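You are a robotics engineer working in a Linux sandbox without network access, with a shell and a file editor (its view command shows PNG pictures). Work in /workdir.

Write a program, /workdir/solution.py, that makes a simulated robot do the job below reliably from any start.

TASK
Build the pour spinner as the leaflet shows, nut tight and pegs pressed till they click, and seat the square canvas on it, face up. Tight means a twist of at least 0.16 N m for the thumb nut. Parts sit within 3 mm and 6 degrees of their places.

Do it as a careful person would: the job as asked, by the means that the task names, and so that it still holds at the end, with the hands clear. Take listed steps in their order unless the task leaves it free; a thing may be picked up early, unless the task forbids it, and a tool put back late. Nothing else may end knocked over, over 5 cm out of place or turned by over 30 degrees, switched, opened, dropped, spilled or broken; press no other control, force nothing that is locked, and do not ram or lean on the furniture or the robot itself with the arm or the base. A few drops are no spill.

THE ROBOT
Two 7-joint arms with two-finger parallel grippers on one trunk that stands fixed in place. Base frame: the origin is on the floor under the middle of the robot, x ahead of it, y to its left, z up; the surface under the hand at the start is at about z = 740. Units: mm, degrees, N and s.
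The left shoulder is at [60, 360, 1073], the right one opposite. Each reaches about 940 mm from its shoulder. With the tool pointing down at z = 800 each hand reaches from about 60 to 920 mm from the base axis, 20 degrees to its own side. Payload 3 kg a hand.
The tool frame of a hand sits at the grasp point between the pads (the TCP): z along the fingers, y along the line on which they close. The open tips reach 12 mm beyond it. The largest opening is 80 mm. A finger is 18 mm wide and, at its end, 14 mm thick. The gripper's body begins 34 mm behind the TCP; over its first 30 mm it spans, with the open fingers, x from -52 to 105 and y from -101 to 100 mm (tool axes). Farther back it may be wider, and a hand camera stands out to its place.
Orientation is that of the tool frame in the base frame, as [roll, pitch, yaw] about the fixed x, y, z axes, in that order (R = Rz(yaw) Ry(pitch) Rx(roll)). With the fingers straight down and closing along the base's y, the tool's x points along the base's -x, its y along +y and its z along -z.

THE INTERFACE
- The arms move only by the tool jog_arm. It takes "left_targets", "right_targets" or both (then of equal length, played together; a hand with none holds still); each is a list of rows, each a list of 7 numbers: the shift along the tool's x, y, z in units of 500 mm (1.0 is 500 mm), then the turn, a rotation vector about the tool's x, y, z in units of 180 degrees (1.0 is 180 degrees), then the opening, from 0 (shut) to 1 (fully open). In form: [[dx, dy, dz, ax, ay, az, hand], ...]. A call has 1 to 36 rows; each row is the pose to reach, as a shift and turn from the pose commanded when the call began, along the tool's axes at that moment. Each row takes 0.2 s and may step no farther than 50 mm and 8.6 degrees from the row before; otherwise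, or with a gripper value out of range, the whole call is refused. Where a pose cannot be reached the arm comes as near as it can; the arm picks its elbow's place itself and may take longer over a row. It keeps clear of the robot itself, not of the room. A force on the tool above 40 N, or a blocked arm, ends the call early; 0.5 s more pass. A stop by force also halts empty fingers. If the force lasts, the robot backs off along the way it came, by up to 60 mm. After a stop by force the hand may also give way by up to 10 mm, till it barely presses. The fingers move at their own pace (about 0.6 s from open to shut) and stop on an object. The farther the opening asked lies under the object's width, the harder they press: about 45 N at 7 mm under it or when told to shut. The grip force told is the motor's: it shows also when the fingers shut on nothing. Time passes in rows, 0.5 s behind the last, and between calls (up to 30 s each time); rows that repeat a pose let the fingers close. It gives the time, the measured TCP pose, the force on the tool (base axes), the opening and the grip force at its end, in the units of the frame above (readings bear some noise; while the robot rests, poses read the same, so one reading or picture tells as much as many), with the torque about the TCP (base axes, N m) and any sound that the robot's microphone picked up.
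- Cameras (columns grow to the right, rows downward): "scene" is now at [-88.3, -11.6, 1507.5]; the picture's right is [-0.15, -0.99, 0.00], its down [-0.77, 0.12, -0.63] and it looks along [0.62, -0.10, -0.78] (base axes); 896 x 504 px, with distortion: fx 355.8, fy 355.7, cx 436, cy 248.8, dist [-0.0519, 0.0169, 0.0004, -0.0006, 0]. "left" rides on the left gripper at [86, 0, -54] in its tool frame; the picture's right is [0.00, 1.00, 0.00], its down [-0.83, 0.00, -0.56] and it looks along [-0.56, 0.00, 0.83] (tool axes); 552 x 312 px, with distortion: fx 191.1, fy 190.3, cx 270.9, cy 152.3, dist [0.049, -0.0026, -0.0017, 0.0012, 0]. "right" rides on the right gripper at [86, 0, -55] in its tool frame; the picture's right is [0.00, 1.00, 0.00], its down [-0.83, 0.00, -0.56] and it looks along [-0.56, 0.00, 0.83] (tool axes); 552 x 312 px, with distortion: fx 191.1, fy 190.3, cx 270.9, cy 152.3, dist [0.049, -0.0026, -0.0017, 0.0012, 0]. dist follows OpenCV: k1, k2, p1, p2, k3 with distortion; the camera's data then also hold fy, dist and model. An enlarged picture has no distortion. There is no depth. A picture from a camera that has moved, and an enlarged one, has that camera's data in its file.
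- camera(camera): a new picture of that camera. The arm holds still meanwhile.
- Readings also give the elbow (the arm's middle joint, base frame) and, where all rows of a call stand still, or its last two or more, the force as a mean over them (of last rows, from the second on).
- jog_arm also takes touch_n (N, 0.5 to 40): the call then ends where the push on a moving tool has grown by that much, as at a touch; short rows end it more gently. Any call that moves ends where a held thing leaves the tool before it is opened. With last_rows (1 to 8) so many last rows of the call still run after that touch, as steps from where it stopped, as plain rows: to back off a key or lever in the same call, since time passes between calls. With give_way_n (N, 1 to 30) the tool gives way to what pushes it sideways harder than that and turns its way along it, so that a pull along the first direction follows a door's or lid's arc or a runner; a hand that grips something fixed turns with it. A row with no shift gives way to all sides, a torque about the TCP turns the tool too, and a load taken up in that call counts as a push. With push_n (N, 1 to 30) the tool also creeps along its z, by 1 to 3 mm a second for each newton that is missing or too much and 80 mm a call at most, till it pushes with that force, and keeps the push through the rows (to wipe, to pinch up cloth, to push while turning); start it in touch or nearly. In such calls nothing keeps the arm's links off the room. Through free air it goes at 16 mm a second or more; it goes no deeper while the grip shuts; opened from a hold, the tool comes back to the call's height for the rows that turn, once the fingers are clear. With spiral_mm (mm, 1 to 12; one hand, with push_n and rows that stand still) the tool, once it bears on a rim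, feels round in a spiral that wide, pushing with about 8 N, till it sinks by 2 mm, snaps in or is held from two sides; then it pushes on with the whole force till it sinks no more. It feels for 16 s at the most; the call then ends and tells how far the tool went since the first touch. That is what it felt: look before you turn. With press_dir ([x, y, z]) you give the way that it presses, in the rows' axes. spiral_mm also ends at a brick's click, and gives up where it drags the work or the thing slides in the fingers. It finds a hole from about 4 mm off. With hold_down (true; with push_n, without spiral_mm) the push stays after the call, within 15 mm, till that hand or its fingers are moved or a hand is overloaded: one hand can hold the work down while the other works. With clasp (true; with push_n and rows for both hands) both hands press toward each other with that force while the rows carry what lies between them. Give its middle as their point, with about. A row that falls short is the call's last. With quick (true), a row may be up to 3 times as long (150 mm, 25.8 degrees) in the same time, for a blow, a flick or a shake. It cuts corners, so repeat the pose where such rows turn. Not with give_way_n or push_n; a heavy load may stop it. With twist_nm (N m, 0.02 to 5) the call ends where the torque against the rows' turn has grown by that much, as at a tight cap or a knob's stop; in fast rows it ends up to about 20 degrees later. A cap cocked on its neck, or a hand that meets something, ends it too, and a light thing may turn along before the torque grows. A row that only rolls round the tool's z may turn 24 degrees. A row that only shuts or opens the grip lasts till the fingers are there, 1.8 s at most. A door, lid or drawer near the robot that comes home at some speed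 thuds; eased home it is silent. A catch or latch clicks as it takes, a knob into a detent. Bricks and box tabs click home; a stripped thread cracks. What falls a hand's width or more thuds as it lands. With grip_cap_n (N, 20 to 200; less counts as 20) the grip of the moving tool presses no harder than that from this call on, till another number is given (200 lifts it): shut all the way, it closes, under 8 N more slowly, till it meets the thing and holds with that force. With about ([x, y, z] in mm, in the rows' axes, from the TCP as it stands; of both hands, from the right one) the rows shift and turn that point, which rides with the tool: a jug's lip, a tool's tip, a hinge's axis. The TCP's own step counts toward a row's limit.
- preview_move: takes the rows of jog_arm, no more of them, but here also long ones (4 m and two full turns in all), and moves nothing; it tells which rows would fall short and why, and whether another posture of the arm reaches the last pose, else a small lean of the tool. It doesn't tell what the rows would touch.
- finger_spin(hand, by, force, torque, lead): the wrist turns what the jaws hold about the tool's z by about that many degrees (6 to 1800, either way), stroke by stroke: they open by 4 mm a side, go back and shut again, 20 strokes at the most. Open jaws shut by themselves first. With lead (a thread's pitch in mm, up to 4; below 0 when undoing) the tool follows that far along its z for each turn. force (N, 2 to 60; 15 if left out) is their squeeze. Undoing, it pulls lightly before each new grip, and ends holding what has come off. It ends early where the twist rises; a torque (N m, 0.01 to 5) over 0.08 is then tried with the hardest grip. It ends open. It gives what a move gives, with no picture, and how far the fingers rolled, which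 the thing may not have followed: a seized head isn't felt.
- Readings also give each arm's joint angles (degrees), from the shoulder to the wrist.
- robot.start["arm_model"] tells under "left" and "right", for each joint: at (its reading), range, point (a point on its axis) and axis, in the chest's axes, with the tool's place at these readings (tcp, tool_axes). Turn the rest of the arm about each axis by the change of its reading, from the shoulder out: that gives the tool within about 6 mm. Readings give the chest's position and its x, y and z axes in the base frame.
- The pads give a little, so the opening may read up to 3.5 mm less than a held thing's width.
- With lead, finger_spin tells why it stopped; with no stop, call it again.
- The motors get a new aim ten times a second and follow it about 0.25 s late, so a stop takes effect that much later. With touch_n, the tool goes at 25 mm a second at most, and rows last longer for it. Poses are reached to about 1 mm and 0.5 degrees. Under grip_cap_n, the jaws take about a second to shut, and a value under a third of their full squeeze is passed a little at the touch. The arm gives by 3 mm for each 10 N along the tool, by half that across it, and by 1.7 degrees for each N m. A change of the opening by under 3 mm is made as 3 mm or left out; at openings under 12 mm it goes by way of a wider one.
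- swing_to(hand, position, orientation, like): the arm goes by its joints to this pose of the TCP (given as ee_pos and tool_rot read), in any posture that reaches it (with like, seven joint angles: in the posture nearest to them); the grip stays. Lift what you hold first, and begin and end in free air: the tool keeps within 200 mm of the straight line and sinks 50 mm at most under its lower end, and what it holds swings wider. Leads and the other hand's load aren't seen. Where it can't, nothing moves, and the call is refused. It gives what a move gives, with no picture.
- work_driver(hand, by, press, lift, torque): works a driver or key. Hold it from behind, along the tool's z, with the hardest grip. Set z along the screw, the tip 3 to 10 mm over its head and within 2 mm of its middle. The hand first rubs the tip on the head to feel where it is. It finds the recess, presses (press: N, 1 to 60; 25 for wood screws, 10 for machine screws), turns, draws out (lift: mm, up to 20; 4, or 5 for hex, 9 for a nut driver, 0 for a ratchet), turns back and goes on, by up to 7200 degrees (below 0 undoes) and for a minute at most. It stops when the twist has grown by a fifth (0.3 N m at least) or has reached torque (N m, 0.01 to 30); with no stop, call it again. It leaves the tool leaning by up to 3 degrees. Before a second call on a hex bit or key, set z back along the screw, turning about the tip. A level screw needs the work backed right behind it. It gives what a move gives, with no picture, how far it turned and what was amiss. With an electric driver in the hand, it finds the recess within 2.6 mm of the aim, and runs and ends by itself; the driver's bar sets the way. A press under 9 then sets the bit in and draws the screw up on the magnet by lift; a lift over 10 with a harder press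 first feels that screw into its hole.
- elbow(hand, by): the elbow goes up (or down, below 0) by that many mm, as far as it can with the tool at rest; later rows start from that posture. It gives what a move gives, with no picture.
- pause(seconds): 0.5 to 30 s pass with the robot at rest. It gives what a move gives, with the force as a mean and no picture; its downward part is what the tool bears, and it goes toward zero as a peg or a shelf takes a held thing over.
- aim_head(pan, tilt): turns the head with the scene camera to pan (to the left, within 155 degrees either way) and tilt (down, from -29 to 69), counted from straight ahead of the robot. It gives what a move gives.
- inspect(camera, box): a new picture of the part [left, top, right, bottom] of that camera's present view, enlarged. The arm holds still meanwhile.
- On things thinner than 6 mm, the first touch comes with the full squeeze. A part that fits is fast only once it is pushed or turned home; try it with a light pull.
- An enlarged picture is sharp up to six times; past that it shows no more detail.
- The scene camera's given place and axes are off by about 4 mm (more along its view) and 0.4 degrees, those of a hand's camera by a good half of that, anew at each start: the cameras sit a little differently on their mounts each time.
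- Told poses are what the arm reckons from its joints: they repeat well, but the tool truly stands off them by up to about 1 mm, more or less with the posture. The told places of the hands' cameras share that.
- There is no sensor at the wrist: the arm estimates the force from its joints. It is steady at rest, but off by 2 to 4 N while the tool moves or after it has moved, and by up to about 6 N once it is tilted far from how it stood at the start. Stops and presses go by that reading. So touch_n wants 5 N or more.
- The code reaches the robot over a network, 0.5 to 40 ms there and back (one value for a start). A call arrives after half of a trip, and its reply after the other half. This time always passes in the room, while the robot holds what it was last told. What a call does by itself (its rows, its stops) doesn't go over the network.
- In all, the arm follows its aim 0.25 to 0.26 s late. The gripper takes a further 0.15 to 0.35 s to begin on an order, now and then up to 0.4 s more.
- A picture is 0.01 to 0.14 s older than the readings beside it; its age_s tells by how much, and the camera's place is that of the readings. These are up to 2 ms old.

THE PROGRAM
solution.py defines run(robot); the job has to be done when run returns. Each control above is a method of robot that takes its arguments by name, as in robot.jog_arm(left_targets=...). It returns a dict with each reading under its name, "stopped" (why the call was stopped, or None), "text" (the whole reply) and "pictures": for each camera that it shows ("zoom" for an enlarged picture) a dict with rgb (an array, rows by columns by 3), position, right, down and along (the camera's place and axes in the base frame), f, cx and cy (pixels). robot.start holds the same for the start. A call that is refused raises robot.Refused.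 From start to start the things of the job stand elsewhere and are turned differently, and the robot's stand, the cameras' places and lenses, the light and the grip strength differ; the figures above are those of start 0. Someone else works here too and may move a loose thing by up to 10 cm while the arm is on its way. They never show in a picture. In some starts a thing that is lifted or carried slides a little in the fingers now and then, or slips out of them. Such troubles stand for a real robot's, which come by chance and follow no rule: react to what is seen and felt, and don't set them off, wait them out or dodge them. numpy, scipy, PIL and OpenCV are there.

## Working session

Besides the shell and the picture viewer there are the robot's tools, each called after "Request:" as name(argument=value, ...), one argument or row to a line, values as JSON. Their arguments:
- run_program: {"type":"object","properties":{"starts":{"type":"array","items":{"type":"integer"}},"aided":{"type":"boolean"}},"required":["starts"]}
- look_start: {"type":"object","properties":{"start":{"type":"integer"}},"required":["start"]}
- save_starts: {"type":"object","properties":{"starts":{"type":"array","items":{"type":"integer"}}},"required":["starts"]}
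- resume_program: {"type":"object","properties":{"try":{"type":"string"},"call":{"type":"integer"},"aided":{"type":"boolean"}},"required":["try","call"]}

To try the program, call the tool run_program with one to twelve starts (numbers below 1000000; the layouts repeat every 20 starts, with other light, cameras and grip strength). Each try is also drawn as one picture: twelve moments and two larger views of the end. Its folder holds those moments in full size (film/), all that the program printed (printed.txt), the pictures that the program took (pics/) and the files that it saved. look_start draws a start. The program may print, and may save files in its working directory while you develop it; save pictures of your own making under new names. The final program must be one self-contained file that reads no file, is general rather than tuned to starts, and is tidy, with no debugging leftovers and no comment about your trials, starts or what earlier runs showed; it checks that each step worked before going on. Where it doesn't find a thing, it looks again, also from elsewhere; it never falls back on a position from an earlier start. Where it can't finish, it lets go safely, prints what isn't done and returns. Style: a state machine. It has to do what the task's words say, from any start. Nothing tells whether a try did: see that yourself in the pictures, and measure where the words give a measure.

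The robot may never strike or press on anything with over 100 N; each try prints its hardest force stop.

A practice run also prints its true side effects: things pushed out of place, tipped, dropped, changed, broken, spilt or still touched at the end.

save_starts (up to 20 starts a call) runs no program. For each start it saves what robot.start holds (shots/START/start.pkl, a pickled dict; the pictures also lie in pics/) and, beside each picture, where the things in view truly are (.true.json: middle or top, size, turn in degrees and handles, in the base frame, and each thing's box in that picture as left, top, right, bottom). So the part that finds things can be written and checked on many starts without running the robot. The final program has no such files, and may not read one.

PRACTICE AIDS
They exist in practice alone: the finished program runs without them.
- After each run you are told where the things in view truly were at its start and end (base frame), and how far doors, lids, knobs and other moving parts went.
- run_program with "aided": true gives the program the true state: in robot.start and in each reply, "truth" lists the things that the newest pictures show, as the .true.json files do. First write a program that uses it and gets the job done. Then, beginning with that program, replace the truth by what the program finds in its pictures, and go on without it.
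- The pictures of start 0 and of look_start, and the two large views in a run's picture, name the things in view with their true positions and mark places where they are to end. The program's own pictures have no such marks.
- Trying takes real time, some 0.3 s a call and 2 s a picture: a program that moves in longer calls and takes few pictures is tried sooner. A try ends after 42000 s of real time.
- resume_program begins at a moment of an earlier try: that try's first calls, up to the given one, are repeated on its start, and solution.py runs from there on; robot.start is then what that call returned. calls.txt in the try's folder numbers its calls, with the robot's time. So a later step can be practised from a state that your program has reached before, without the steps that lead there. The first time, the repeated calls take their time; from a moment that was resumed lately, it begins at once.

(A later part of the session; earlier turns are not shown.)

Request:
run_program(
  starts=[39,50,52,53,54,55,56,57,58,59,70,71],
  aided=true,
)

```text
start 39: the program ran to its end; ended at 716 s after 381 calls; force stops 0; side effects: none; picture: runs/033_start39/film.png
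truly, at the start (base frame, mm): thrust ring middle [383.0, -166.0, 746.0], turned -128.0 degrees; slotted hub middle [546.0, -129.0, 754.0], turned -9.0 degrees; blue spinner arm middle [682.0, 45.0, 753.0], turned -5.0 degrees; orange spinner arm middle [683.0, 136.0, 753.0], turned -165.0 degrees; square canvas middle [618.0, -289.0, 783.0], turned -81.0 degrees; thumb nut middle [444.0, -165.0, 747.0], turned -86.0 degrees; canvas peg middle [480.0, 48.0, 752.0], turned 178.0 degrees; canvas peg middle [487.0, 112.0, 752.0], turned -6.0 degrees; canvas peg middle [502.0, -60.0, 752.0], turned 77.0 degrees; canvas peg middle [398.0, -230.0, 752.0], turned -167.0 degrees; canvas rest middle [618.0, -289.0, 757.0], turned -81.0 degrees; battery cap middle [560.0, 235.0, 752.0], turned -90.0 degrees; green mixing beaker middle [560.0, 320.0, 779.0], turned -90.0 degrees; spinner base middle [660.0, -90.0, 780.0], turned -90.0 degrees; whisk holder middle [685.0, 280.0, 814.0], turned -90.0 degrees; red-tipped battery middle [685.0, 285.0, 771.0], turned -90.0 degrees
truly, at the end (base frame, mm): thrust ring middle [660.0, -90.0, 770.0], turned -51.0 degrees; slotted hub middle [660.0, -89.0, 790.0], turned -46.0 degrees; blue spinner arm middle [660.0, -90.0, 805.0], turned -45.0 degrees; orange spinner arm middle [660.0, -90.0, 805.0], turned 44.0 degrees; square canvas middle [661.0, -89.0, 837.0], turned -91.0 degrees; thumb nut middle [660.0, -90.0, 817.0], turned 32.0 degrees; canvas peg middle [722.0, -152.0, 823.0], turned 135.0 degrees; canvas peg middle [598.0, -151.0, 823.0], turned -140.0 degrees; canvas peg middle [723.0, -28.0, 823.0], turned -50.0 degrees; canvas peg middle [598.0, -28.0, 823.0], turned -47.0 degrees; mixer arm middle [535.0, 634.0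, 750.0], turned -90.0 degrees; green mixing beaker middle [560.0, 320.0, 779.0], turned -90.0 degrees; mixer stand base middle [645.0, 474.0, 764.0], turned -90.0 degrees; canvas rest middle [618.0, -289.0, 757.0], turned -81.0 degrees; battery cap middle [560.0, 235.0, 752.0], turned -90.0 degrees
steps done 10 cpu 58

start 50: the program ran to its end; ended at 796 s after 409 calls; force stops 0; side effects: none; picture: runs/033_start50/film.png
truly, at the start (base frame, mm): thrust ring middle [476.0, 211.0, 746.0], turned 91.0 degrees; slotted hub middle [472.0, -134.0, 754.0], turned 108.0 degrees; blue spinner arm middle [646.0, 87.0, 753.0], turned 1.0 degrees; orange spinner arm middle [615.0, 189.0, 753.0], turned 164.0 degrees; square canvas middle [597.0, -287.0, 783.0], turned -99.0 degrees; thumb nut middle [412.0, 28.0, 747.0], turned 131.0 degrees; canvas peg middle [474.0, -1.0, 752.0], turned 176.0 degrees; canvas peg middle [715.0, 0.0, 752.0], turned -63.0 degrees; canvas peg middle [511.0, 78.0, 752.0], turned 89.0 degrees; canvas peg middle [737.0, -152.0, 752.0], turned 109.0 degrees; long whisk middle [635.0, 283.0, 841.0], turned -90.0 degrees; battery cap middle [510.0, 285.0, 752.0], turned -90.0 degrees; green mixing beaker middle [510.0, 370.0, 779.0], turned -90.0 degrees; red-tipped battery middle [635.0, 335.0, 771.0], turned -90.0 degrees; whisk holder middle [635.0, 330.0, 814.0], turned -90.0 degrees; canvas rest middle [597.0, -287.0, 757.0], turned -99.0 degrees
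truly, at the end (base frame, mm): thrust ring middle [610.0, -39.0, 770.0], turned 119.0 degrees; slotted hub middle [610.0, -39.0, 790.0], turned 45.0 degrees; blue spinner arm middle [610.0, -39.0, 805.0], turned -46.0 degrees; orange spinner arm middle [610.0, -39.0, 805.0], turned 45.0 degrees; square canvas middle [610.0, -40.0, 837.0], turned -90.0 degrees; thumb nut middle [610.0, -40.0, 817.0], turned -108.0 degrees; canvas peg middle [671.0, -102.0, 823.0], turned 129.0 degrees; canvas peg middle [549.0, 24.0, 823.0], turned 144.0 degrees; canvas peg middle [548.0, -101.0, 823.0], turned 25.0 degrees; canvas peg middle [672.0, 23.0, 823.0], turned 59.0 degrees; green mixing beaker middle [510.0, 370.0, 779.0], turned -90.0 degrees; mixer stand base middle [595.0, 525.0, 764.0], turned -90.0 degrees; mixer arm middle [485.0, 684.0, 750.0], turned -90.0 degrees; long whisk middle [635.0, 283.0, 841.0], turned -90.0 degrees; battery cap middle [510.0, 285.0, 752.0], turned -90.0 degrees; red-tipped battery middle [635.0, 380.0, 771.0], turned -90.0 degrees
steps done 10 cpu 60

start 52: the program ran to its end; ended at 1223 s after 811 calls; force stops 0; side effects: none; picture: runs/033_start52/film.png
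truly, at the start (base frame, mm): thrust ring middle [456.0, -307.0, 746.0], turned -151.0 degrees; slotted hub middle [538.0, -257.0, 754.0], turned -143.0 degrees; blue spinner arm middle [404.0, -109.0, 753.0], turned 162.0 degrees; orange spinner arm middle [645.0, 63.0, 753.0], turned -11.0 degrees; square canvas middle [652.0, -410.0, 783.0], turned -96.0 degrees; thumb nut middle [697.0, -16.0, 747.0], turned -148.0 degrees; canvas peg middle [582.0, -5.0, 752.0], turned 52.0 degrees; canvas peg middle [431.0, 12.0, 752.0], turned -126.0 degrees; canvas peg middle [636.0, -269.0, 752.0], turned -92.0 degrees; canvas peg middle [411.0, -371.0, 752.0], turned 87.0 degrees; battery cap middle [560.0, 185.0, 752.0], turned -90.0 degrees; long whisk middle [685.0, 183.0, 841.0], turned -90.0 degrees; canvas rest middle [652.0, -410.0, 757.0], turned -96.0 degrees; green mixing beaker middle [560.0, 270.0, 779.0], turned -90.0 degrees; spinner base middle [660.0, -140.0, 780.0], turned -90.0 degrees; whisk holder middle [685.0, 230.0, 814.0], turned -90.0 degrees
truly, at the end (base frame, mm): thrust ring middle [663.0, -138.0, 770.0], turned -105.0 degrees; slotted hub middle [663.0, -137.0, 790.0], turned 129.0 degrees; blue spinner arm middle [663.0, -137.0, 805.0], turned 129.0 degrees; orange spinner arm middle [663.0, -137.0, 805.0], turned -142.0 degrees; square canvas middle [652.0, -410.0, 783.0], turned -96.0 degrees; thumb nut middle [663.0, -138.0, 817.0], turned -103.0 degrees; canvas peg middle [582.0, -5.0, 752.0], turned 52.0 degrees; canvas peg middle [732.0, -83.0, 823.0], turned -141.0 degrees; canvas peg middle [595.0, -192.0, 823.0], turned 19.0 degrees; canvas peg middle [608.0, -69.0, 823.0], turned 103.0 degrees; mixer arm middle [535.0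, 584.0, 750.0], turned -90.0 degrees; green mixing beaker middle [560.0, 270.0, 779.0], turned -90.0 degrees; mixer stand base middle [645.0, 425.0, 764.0], turned -90.0 degrees; canvas rest middle [652.0, -410.0, 757.0], turned -96.0 degrees
Not fitted: peg, peg, canvas. Last trouble: the step made no headway.
steps done 7 cpu 51

start 53: the program ran to its end; ended at 935 s after 433 calls; force stops 0; side effects: none; picture: runs/033_start53/film.png
truly, at the start (base frame, mm): thrust ring middle [378.0, -117.0, 746.0], turned 20.0 degrees; slotted hub middle [463.0, -31.0, 754.0], turned -21.0 degrees; blue spinner arm middle [656.0, 103.0, 753.0], turned -4.0 degrees; orange spinner arm middle [609.0, 183.0, 753.0], turned 171.0 degrees; square canvas middle [664.0, -285.0, 783.0], turned -80.0 degrees; thumb nut middle [443.0, 247.0, 747.0], turned 39.0 degrees; canvas peg middle [520.0, 70.0, 752.0], turned 170.0 degrees; canvas peg middle [408.0, 45.0, 752.0], turned -79.0 degrees; canvas peg middle [467.0, 133.0, 752.0], turned -81.0 degrees; canvas peg middle [497.0, -96.0, 752.0], turned -83.0 degrees; long whisk middle [635.0, 283.0, 841.0], turned -90.0 degrees; canvas rest middle [664.0, -285.0, 757.0], turned -80.0 degrees; battery cap middle [510.0, 285.0, 752.0], turned -90.0 degrees; spinner base middle [610.0, -40.0, 780.0], turned -90.0 degrees; green mixing beaker middle [510.0, 370.0, 779.0], turned -90.0 degrees; red-tipped battery middle [635.0, 335.0, 771.0], turned -90.0 degrees
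truly, at the end (base frame, mm): thrust ring middle [609.0, -40.0, 770.0], turned 65.0 degrees; slotted hub middle [609.0, -40.0, 790.0], turned -44.0 degrees; blue spinner arm middle [609.0, -40.0, 805.0], turned -44.0 degrees; orange spinner arm middle [609.0, -40.0, 805.0], turned 46.0 degrees; square canvas middle [610.0, -39.0, 837.0], turned -89.0 degrees; thumb nut middle [609.0, -41.0, 817.0], turned 127.0 degrees; canvas peg middle [670.0, 23.0, 823.0], turned 75.0 degrees; canvas peg middle [548.0, -102.0, 824.0], turned -138.0 degrees; canvas peg middle [547.0, 21.0, 823.0], turned -49.0 degrees; canvas peg middle [672.0, -102.0, 823.0], turned -47.0 degrees; green mixing beaker middle [510.0, 370.0, 779.0], turned -90.0 degrees; mixer stand base middle [595.0, 524.0, 764.0], turned -90.0 degrees; mixer arm middle [485.0, 684.0, 750.0], turned -90.0 degrees; long whisk middle [635.0, 283.0, 841.0], turned -90.0 degrees; battery cap middle [510.0, 285.0, 752.0], turned -90.0 degrees; red-tipped battery middle [635.0, 380.0, 771.0], turned -90.0 degrees
steps done 10 cpu 65

start 54: the program ran to its end; ended at 736 s after 383 calls; force stops 0; side effects: none; picture: runs/033_start54/film.png
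truly, at the start (base frame, mm): thrust ring middle [431.0, 68.0, 746.0], turned 113.0 degrees; slotted hub middle [537.0, -253.0, 754.0], turned -11.0 degrees; blue spinner arm middle [526.0, -92.0, 753.0], turned -75.0 degrees; orange spinner arm middle [618.0, 52.0, 753.0], turned 5.0 degrees; square canvas middle [692.0, -291.0, 783.0], turned -90.0 degrees; thumb nut middle [544.0, -398.0, 747.0], turned -67.0 degrees; canvas peg middle [545.0, 149.0, 752.0], turned -165.0 degrees; canvas peg middle [769.0, -60.0, 752.0], turned 149.0 degrees; canvas peg middle [485.0, -373.0, 752.0], turned 31.0 degrees; canvas peg middle [473.0, -279.0, 752.0], turned -100.0 degrees; long whisk middle [685.0, 233.0, 841.0], turned -90.0 degrees; battery cap middle [560.0, 235.0, 752.0], turned -90.0 degrees; green mixing beaker middle [560.0, 320.0, 779.0], turned -90.0 degrees; red-tipped battery middle [685.0, 285.0, 771.0], turned -90.0 degrees; whisk holder middle [685.0, 280.0, 814.0], turned -90.0 degrees; red-tipped battery middle [685.0, 330.0, 771.0], turned -90.0 degrees
truly, at the end (base frame, mm): thrust ring middle [660.0, -90.0, 770.0], turned 143.0 degrees; slotted hub middle [660.0, -89.0, 790.0], turned 45.0 degrees; blue spinner arm middle [659.0, -90.0, 805.0], turned 135.0 degrees; orange spinner arm middle [659.0, -90.0, 805.0], turned 45.0 degrees; square canvas middle [660.0, -89.0, 837.0], turned -90.0 degrees; thumb nut middle [660.0, -90.0, 817.0], turned 57.0 degrees; canvas peg middle [721.0, -152.0, 823.0], turned 144.0 degrees; canvas peg middle [721.0, -28.0, 823.0], turned 18.0 degrees; canvas peg middle [597.0, -152.0, 823.0], turned 32.0 degrees; canvas peg middle [597.0, -28.0, 823.0], turned -12.0 degrees; mixer arm middle [535.0, 634.0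, 750.0], turned -90.0 degrees; green mixing beaker middle [560.0, 320.0, 779.0], turned -90.0 degrees; mixer stand base middle [645.0, 474.0, 764.0], turned -90.0 degrees; battery cap middle [560.0, 235.0, 752.0], turned -90.0 degrees
steps done 10 cpu 60

start 55: the program ran to its end; ended at 796 s after 396 calls; force stops 0; side effects: none; picture: runs/033_start55/film.png
truly, at the start (base frame, mm): thrust ring middle [406.0, 90.0, 746.0], turned -30.0 degrees; slotted hub middle [378.0, -213.0, 754.0], turned 142.0 degrees; blue spinner arm middle [625.0, 86.0, 753.0], turned -1.0 degrees; orange spinner arm middle [642.0, 209.0, 753.0], turned -8.0 degrees; square canvas middle [642.0, -299.0, 783.0], turned -98.0 degrees; thumb nut middle [462.0, -279.0, 747.0], turned 165.0 degrees; canvas peg middle [452.0, -8.0, 752.0], turned 18.0 degrees; canvas peg middle [551.0, 140.0, 752.0], turned -16.0 degrees; canvas peg middle [539.0, -163.0, 752.0], turned 129.0 degrees; canvas peg middle [485.0, -132.0, 752.0], turned 129.0 degrees; long whisk middle [635.0, 283.0, 841.0], turned -90.0 degrees; battery cap middle [510.0, 285.0, 752.0], turned -90.0 degrees; green mixing beaker middle [510.0, 370.0, 779.0], turned -90.0 degrees; whisk holder middle [635.0, 330.0, 814.0], turned -90.0 degrees; red-tipped battery middle [635.0, 335.0, 771.0], turned -90.0 degrees; red-tipped battery middle [635.0, 380.0, 771.0], turned -90.0 degrees
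truly, at the end (base frame, mm): thrust ring middle [610.0, -39.0, 770.0], turned 0.0 degrees; slotted hub middle [610.0, -39.0, 790.0], turned 135.0 degrees; blue spinner arm middle [610.0, -39.0, 805.0], turned -45.0 degrees; orange spinner arm middle [610.0, -39.0, 805.0], turned -135.0 degrees; square canvas middle [610.0, -39.0, 837.0], turned -90.0 degrees; thumb nut middle [610.0, -40.0, 817.0], turned -74.0 degrees; canvas peg middle [547.0, 23.0, 823.0], turned 131.0 degrees; canvas peg middle [672.0, 23.0, 823.0], turned -110.0 degrees; canvas peg middle [548.0, -101.0, 823.0], turned 36.0 degrees; canvas peg middle [672.0, -101.0, 823.0], turned 130.0 degrees; green mixing beaker middle [510.0, 370.0, 779.0], turned -90.0 degrees; mixer stand base middle [595.0, 524.0, 764.0], turned -90.0 degrees; mixer arm middle [485.0, 684.0, 750.0], turned -90.0 degrees; long whisk middle [635.0, 283.0, 841.0], turned -90.0 degrees; battery cap middle [510.0, 285.0, 752.0], turned -90.0 degrees; red-tipped battery middle [635.0, 380.0, 771.0], turned -90.0 degrees
steps done 10 cpu 59

start 56: the program ran to its end; ended at 856 s after 446 calls; force stops 0; side effects: none; picture: runs/033_start56/film.png
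truly, at the start (base frame, mm): thrust ring middle [530.0, 213.0, 746.0], turned -34.0 degrees; slotted hub middle [403.0, -209.0, 754.0], turned -175.0 degrees; blue spinner arm middle [595.0, 104.0, 753.0], turned -5.0 degrees; orange spinner arm middle [621.0, 159.0, 753.0], turned 2.0 degrees; square canvas middle [638.0, -299.0, 783.0], turned -98.0 degrees; thumb nut middle [524.0, -145.0, 747.0], turned 121.0 degrees; canvas peg middle [502.0, 14.0, 752.0], turned 138.0 degrees; canvas peg middle [607.0, 219.0, 752.0], turned 159.0 degrees; canvas peg middle [477.0, -62.0, 752.0], turned 150.0 degrees; canvas peg middle [420.0, -18.0, 752.0], turned -75.0 degrees; long whisk middle [635.0, 283.0, 841.0], turned -90.0 degrees; canvas rest middle [638.0, -299.0, 757.0], turned -98.0 degrees; spinner base middle [610.0, -40.0, 780.0], turned -90.0 degrees; battery cap middle [510.0, 285.0, 752.0], turned -90.0 degrees; red-tipped battery middle [635.0, 335.0, 771.0], turned -90.0 degrees; whisk holder middle [635.0, 330.0, 814.0], turned -90.0 degrees
truly, at the end (base frame, mm): thrust ring middle [610.0, -40.0, 770.0], turned -67.0 degrees; slotted hub middle [610.0, -40.0, 790.0], turned 135.0 degrees; blue spinner arm middle [610.0, -41.0, 805.0], turned -45.0 degrees; orange spinner arm middle [610.0, -40.0, 805.0], turned 44.0 degrees; square canvas middle [610.0, -41.0, 837.0], turned -90.0 degrees; thumb nut middle [610.0, -40.0, 817.0], turned 0.0 degrees; canvas peg middle [549.0, 22.0, 823.0], turned 138.0 degrees; canvas peg middle [672.0, -103.0, 823.0], turned 120.0 degrees; canvas peg middle [673.0, 21.0, 823.0], turned 51.0 degrees; canvas peg middle [548.0, -102.0, 823.0], turned -142.0 degrees; green mixing beaker middle [510.0, 370.0,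 779.0], turned -90.0 degrees; mixer stand base middle [595.0, 524.0, 764.0], turned -90.0 degrees; mixer arm middle [485.0, 684.0, 750.0], turned -90.0 degrees; long whisk middle [635.0, 283.0, 841.0], turned -90.0 degrees; battery cap middle [510.0, 285.0, 752.0], turned -90.0 degrees; red-tipped battery middle [635.0, 380.0, 771.0], turned -90.0 degrees
[78] grasp nut: the part slipped out of the fingers
[146] grasp orange arm: the part slipped out of the fingers
steps done 10 cpu 68

start 57: the program ran to its end; ended at 804 s after 413 calls; force stops 0; side effects: none; picture: runs/033_start57/film.png
truly, at the start (base frame, mm): thrust ring middle [399.0, 107.0, 746.0], turned -52.0 degrees; slotted hub middle [487.0, -195.0, 754.0], turned -102.0 degrees; blue spinner arm middle [745.0, -26.0, 753.0], turned 89.0 degrees; orange spinner arm middle [649.0, 140.0, 753.0], turned 10.0 degrees; square canvas middle [634.0, -283.0, 783.0], turned -88.0 degrees; thumb nut middle [464.0, -39.0, 747.0], turned 29.0 degrees; canvas peg middle [428.0, 213.0, 752.0], turned -70.0 degrees; canvas peg middle [582.0, 75.0, 752.0], turned 117.0 degrees; canvas peg middle [454.0, 111.0, 752.0], turned 85.0 degrees; canvas peg middle [320.0, -206.0, 752.0], turned -168.0 degrees; long whisk middle [635.0, 283.0, 841.0], turned -90.0 degrees; green mixing beaker middle [510.0, 370.0, 779.0], turned -90.0 degrees; red-tipped battery middle [635.0, 335.0, 771.0], turned -90.0 degrees; battery cap middle [510.0, 285.0, 752.0], turned -90.0 degrees; whisk holder middle [635.0, 330.0, 814.0], turned -90.0 degrees; red-tipped battery middle [635.0, 380.0, 771.0], turned -90.0 degrees
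truly, at the end (base frame, mm): thrust ring middle [610.0, -40.0, 770.0], turned -24.0 degrees; slotted hub middle [609.0, -40.0, 790.0], turned -45.0 degrees; blue spinner arm middle [610.0, -40.0, 805.0], turned -45.0 degrees; orange spinner arm middle [609.0, -40.0, 805.0], turned -135.0 degrees; square canvas middle [609.0, -40.0, 837.0], turned -90.0 degrees; thumb nut middle [610.0, -40.0, 817.0], turned 164.0 degrees; canvas peg middle [547.0, -102.0, 823.0], turned 50.0 degrees; canvas peg middle [672.0, -102.0, 823.0], turned 100.0 degrees; canvas peg middle [548.0, 21.0, 823.0], turned 112.0 degrees; canvas peg middle [671.0, 22.0, 823.0], turned -136.0 degrees; green mixing beaker middle [510.0, 370.0, 779.0], turned -90.0 degrees; mixer stand base middle [595.0, 524.0, 764.0], turned -90.0 degrees; mixer arm middle [485.0, 684.0, 750.0], turned -90.0 degrees; long whisk middle [635.0, 283.0, 841.0], turned -90.0 degrees; battery cap middle [510.0, 285.0, 752.0], turned -90.0 degrees; red-tipped battery middle [635.0, 380.0, 771.0], turned -90.0 degrees
[317] grasp peg: the part slipped out of the fingers
steps done 10 cpu 66

start 58: the program ran to its end; ended at 764 s after 394 calls; force stops 0; side effects: none; picture: runs/033_start58/film.png
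truly, at the start (base frame, mm): thrust ring middle [450.0, -18.0, 746.0], turned -153.0 degrees; slotted hub middle [438.0, 138.0, 754.0], turned -158.0 degrees; blue spinner arm middle [422.0, 218.0, 753.0], turned 6.0 degrees; orange spinner arm middle [720.0, 175.0, 753.0], turned 76.0 degrees; square canvas middle [625.0, -279.0, 783.0], turned -65.0 degrees; thumb nut middle [440.0, -83.0, 747.0], turned 180.0 degrees; canvas peg middle [566.0, 209.0, 752.0], turned -91.0 degrees; canvas peg middle [716.0, 6.0, 752.0], turned 95.0 degrees; canvas peg middle [455.0, 44.0, 752.0], turned 3.0 degrees; canvas peg middle [444.0, -319.0, 752.0], turned -170.0 degrees; long whisk middle [635.0, 283.0, 841.0], turned -90.0 degrees; spinner base middle [610.0, -40.0, 780.0], turned -90.0 degrees; canvas rest middle [625.0, -279.0, 757.0], turned -65.0 degrees; red-tipped battery middle [635.0, 335.0, 771.0], turned -90.0 degrees; battery cap middle [510.0, 285.0, 752.0], turned -90.0 degrees; whisk holder middle [635.0, 330.0, 814.0], turned -90.0 degrees
truly, at the end (base frame, mm): thrust ring middle [610.0, -40.0, 770.0], turned -169.0 degrees; slotted hub middle [610.0, -39.0, 790.0], turned -135.0 degrees; blue spinner arm middle [610.0, -40.0, 805.0], turned -45.0 degrees; orange spinner arm middle [609.0, -40.0, 805.0], turned 45.0 degrees; square canvas middle [609.0, -40.0, 837.0], turned -90.0 degrees; thumb nut middle [610.0, -40.0, 817.0], turned -75.0 degrees; canvas peg middle [672.0, -102.0, 823.0], turned 128.0 degrees; canvas peg middle [672.0, 22.0, 823.0], turned 46.0 degrees; canvas peg middle [548.0, 22.0, 823.0], turned 140.0 degrees; canvas peg middle [547.0, -102.0, 823.0], turned -125.0 degrees; green mixing beaker middle [510.0, 370.0,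 779.0], turned -90.0 degrees; mixer stand base middle [595.0, 524.0, 764.0], turned -90.0 degrees; mixer arm middle [485.0, 684.0, 750.0], turned -90.0 degrees; long whisk middle [635.0, 283.0, 841.0], turned -90.0 degrees; battery cap middle [510.0, 285.0, 752.0], turned -90.0 degrees; red-tipped battery middle [635.0, 380.0, 771.0], turned -90.0 degrees
steps done 10 cpu 62

start 59: the program ran to its end; ended at 807 s after 421 calls; force stops 0; side effects: none; picture: runs/033_start59/film.png
truly, at the start (base frame, mm): thrust ring middle [383.0, -166.0, 746.0], turned -128.0 degrees; slotted hub middle [546.0, -129.0, 754.0], turned -9.0 degrees; blue spinner arm middle [682.0, 45.0, 753.0], turned -5.0 degrees; orange spinner arm middle [683.0, 136.0, 753.0], turned -165.0 degrees; square canvas middle [618.0, -289.0, 783.0], turned -81.0 degrees; thumb nut middle [444.0, -165.0, 747.0], turned -86.0 degrees; canvas peg middle [480.0, 48.0, 752.0], turned 178.0 degrees; canvas peg middle [487.0, 112.0, 752.0], turned -6.0 degrees; canvas peg middle [502.0, -60.0, 752.0], turned 77.0 degrees; canvas peg middle [398.0, -230.0, 752.0], turned -167.0 degrees; long whisk middle [685.0, 233.0, 841.0], turned -90.0 degrees; canvas rest middle [618.0, -289.0, 757.0], turned -81.0 degrees; battery cap middle [560.0, 235.0, 752.0], turned -90.0 degrees; green mixing beaker middle [560.0, 320.0, 779.0], turned -90.0 degrees; spinner base middle [660.0, -90.0, 780.0], turned -90.0 degrees; whisk holder middle [685.0, 280.0, 814.0], turned -90.0 degrees
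truly, at the end (base frame, mm): thrust ring middle [660.0, -90.0, 770.0], turned -54.0 degrees; slotted hub middle [660.0, -90.0, 790.0], turned -46.0 degrees; blue spinner arm middle [660.0, -91.0, 805.0], turned -46.0 degrees; orange spinner arm middle [660.0, -90.0, 805.0], turned 44.0 degrees; square canvas middle [661.0, -90.0, 837.0], turned -91.0 degrees; thumb nut middle [660.0, -90.0, 817.0], turned 34.0 degrees; canvas peg middle [599.0, -28.0, 823.0], turned 146.0 degrees; canvas peg middle [597.0, -151.0, 823.0], turned -136.0 degrees; canvas peg middle [723.0, -29.0, 823.0], turned -57.0 degrees; canvas peg middle [722.0, -154.0, 823.0], turned 166.0 degrees; mixer arm middle [535.0, 634.0, 750.0], turned -90.0 degrees; green mixing beaker middle [560.0, 320.0, 779.0], turned -90.0 degrees; mixer stand base middle [645.0, 474.0, 764.0], turned -90.0 degrees; canvas rest middle [618.0, -289.0, 757.0], turned -81.0 degrees; battery cap middle [560.0, 235.0, 752.0], turned -90.0 degrees
[231] set_down peg: the part slipped out of the fingers
steps done 10 cpu 62

start 70: the program ran to its end; ended at 793 s after 405 calls; force stops 0; side effects: none; picture: runs/033_start70/film.png
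truly, at the start (base frame, mm): thrust ring middle [476.0, 211.0, 746.0], turned 91.0 degrees; slotted hub middle [472.0, -135.0, 754.0], turned 108.0 degrees; blue spinner arm middle [646.0, 87.0, 753.0], turned 1.0 degrees; orange spinner arm middle [615.0, 189.0, 753.0], turned 164.0 degrees; square canvas middle [597.0, -287.0, 783.0], turned -99.0 degrees; thumb nut middle [412.0, 28.0, 747.0], turned 131.0 degrees; canvas peg middle [474.0, -1.0, 752.0], turned 176.0 degrees; canvas peg middle [715.0, 0.0, 752.0], turned -63.0 degrees; canvas peg middle [511.0, 78.0, 752.0], turned 89.0 degrees; canvas peg middle [737.0, -152.0, 752.0], turned 109.0 degrees; long whisk middle [635.0, 283.0, 841.0], turned -90.0 degrees; red-tipped battery middle [635.0, 335.0, 771.0], turned -90.0 degrees; whisk holder middle [635.0, 330.0, 814.0], turned -90.0 degrees; battery cap middle [510.0, 285.0, 752.0], turned -90.0 degrees; green mixing beaker middle [510.0, 370.0, 779.0], turned -90.0 degrees; red-tipped battery middle [635.0, 380.0, 771.0], turned -90.0 degrees
truly, at the end (base frame, mm): thrust ring middle [610.0, -40.0, 770.0], turned 122.0 degrees; slotted hub middle [610.0, -39.0, 790.0], turned 45.0 degrees; blue spinner arm middle [611.0, -40.0, 805.0], turned 135.0 degrees; orange spinner arm middle [610.0, -40.0, 805.0], turned 45.0 degrees; square canvas middle [610.0, -41.0, 837.0], turned -90.0 degrees; thumb nut middle [610.0, -40.0, 817.0], turned -110.0 degrees; canvas peg middle [673.0, -102.0, 823.0], turned 148.0 degrees; canvas peg middle [549.0, 22.0, 823.0], turned 131.0 degrees; canvas peg middle [673.0, 22.0, 823.0], turned 41.0 degrees; canvas peg middle [548.0, -101.0, 823.0], turned 49.0 degrees; green mixing beaker middle [510.0, 370.0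, 779.0], turned -90.0 degrees; mixer stand base middle [595.0, 524.0, 764.0], turned -90.0 degrees; mixer arm middle [485.0, 684.0, 750.0], turned -90.0 degrees; long whisk middle [635.0, 283.0, 841.0], turned -90.0 degrees; battery cap middle [510.0, 285.0, 752.0], turned -90.0 degrees; red-tipped battery middle [635.0, 380.0, 771.0], turned -90.0 degrees
steps done 10 cpu 62

start 71: the program ran to its end; ended at 848 s after 423 calls; force stops 0; side effects: none; picture: runs/033_start71/film.png
truly, at the start (base frame, mm): thrust ring middle [314.0, 48.0, 746.0], turned 63.0 degrees; slotted hub middle [442.0, -27.0, 754.0], turned -71.0 degrees; blue spinner arm middle [644.0, 113.0, 753.0], turned 152.0 degrees; orange spinner arm middle [682.0, 229.0, 753.0], turned -180.0 degrees; square canvas middle [616.0, -299.0, 783.0], turned -81.0 degrees; thumb nut middle [686.0, -187.0, 747.0], turned 38.0 degrees; canvas peg middle [548.0, -142.0, 752.0], turned -82.0 degrees; canvas peg middle [432.0, 98.0, 752.0], turned 77.0 degrees; canvas peg middle [365.0, -149.0, 752.0], turned 158.0 degrees; canvas peg middle [479.0, -174.0, 752.0], turned 63.0 degrees; long whisk middle [635.0, 283.0, 841.0], turned -90.0 degrees; battery cap middle [510.0, 285.0, 752.0], turned -90.0 degrees; whisk holder middle [635.0, 330.0, 814.0], turned -90.0 degrees; red-tipped battery middle [635.0, 335.0, 771.0], turned -90.0 degrees; green mixing beaker middle [510.0, 370.0, 779.0], turned -90.0 degrees; red-tipped battery middle [635.0, 380.0, 771.0], turned -90.0 degrees
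truly, at the end (base frame, mm): thrust ring middle [610.0, -39.0, 770.0], turned 117.0 degrees; slotted hub middle [610.0, -39.0, 790.0], turned -45.0 degrees; blue spinner arm middle [610.0, -39.0, 805.0], turned -45.0 degrees; orange spinner arm middle [609.0, -40.0, 805.0], turned 45.0 degrees; square canvas middle [610.0, -40.0, 837.0], turned -90.0 degrees; thumb nut middle [610.0, -40.0, 817.0], turned 129.0 degrees; canvas peg middle [672.0, 22.0, 823.0], turned -46.0 degrees; canvas peg middle [671.0, -101.0, 823.0], turned 120.0 degrees; canvas peg middle [547.0, -101.0, 823.0], turned 38.0 degrees; canvas peg middle [548.0, 23.0, 823.0], turned 126.0 degrees; green mixing beaker middle [510.0, 370.0, 779.0], turned -90.0 degrees; mixer stand base middle [595.0, 525.0, 764.0], turned -90.0 degrees; mixer arm middle [485.0, 684.0, 750.0], turned -90.0 degrees; long whisk middle [635.0, 283.0, 841.0], turned -90.0 degrees; battery cap middle [510.0, 285.0, 752.0], turned -90.0 degrees; red-tipped battery middle [635.0, 380.0, 771.0], turned -90.0 degrees
steps done 10 cpu 67
```

```bash
cd /workdir && python3 dev/sm.py 033_start52 | tail -60; ls runs/033_start52; wc -l src/*.py
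```

```text
start52  :SV ring:agoi.c, hub:agoi.c, blue:agoi.c, oran:agoi..c, nut:agdagoi.sc, peg:agdagoi.pc,FAST188.pc,agdagoi.pc,agdagdagoi.pc,FAST308.pc,FAST327.pc,FAST345.pc,FAST364.pc,FAST383.pc,FAST402.pc,FAST421.pc,FAST440.pc,FAST459.pc,FAST478.pc,FAST497.pc,FAST517.pc,FAST536.pc,FAST555.pc,FAST574.pc,FAST594.pc,FAST616.pc,FAST635.pc,FAST654.pc,FAST675.pc,FAST694.pc,FAST713.pc,FAST732.pc,FAST751.pc,FAST770.pc,FAST790.pc,F
     {'measure_cross ': 0.7} []
calls.pkl
calls.txt
ck.pkl
dev.txt
film
film.png
pics
printed.txt
solution.py
trace.txt
    15 src/00_head.py
   110 src/10_geom.py
   116 src/20_shape.py
   115 src/25_kit.py
    71 src/30_kin.py
   154 src/40_view.py
   232 src/45_fit.py
    73 src/46_bulk.py
   192 src/50_arm.py
   166 src/55_bench.py
   286 src/58_plan.py
   334 src/65_work.py
   533 src/70_job.py
  2397 total
```

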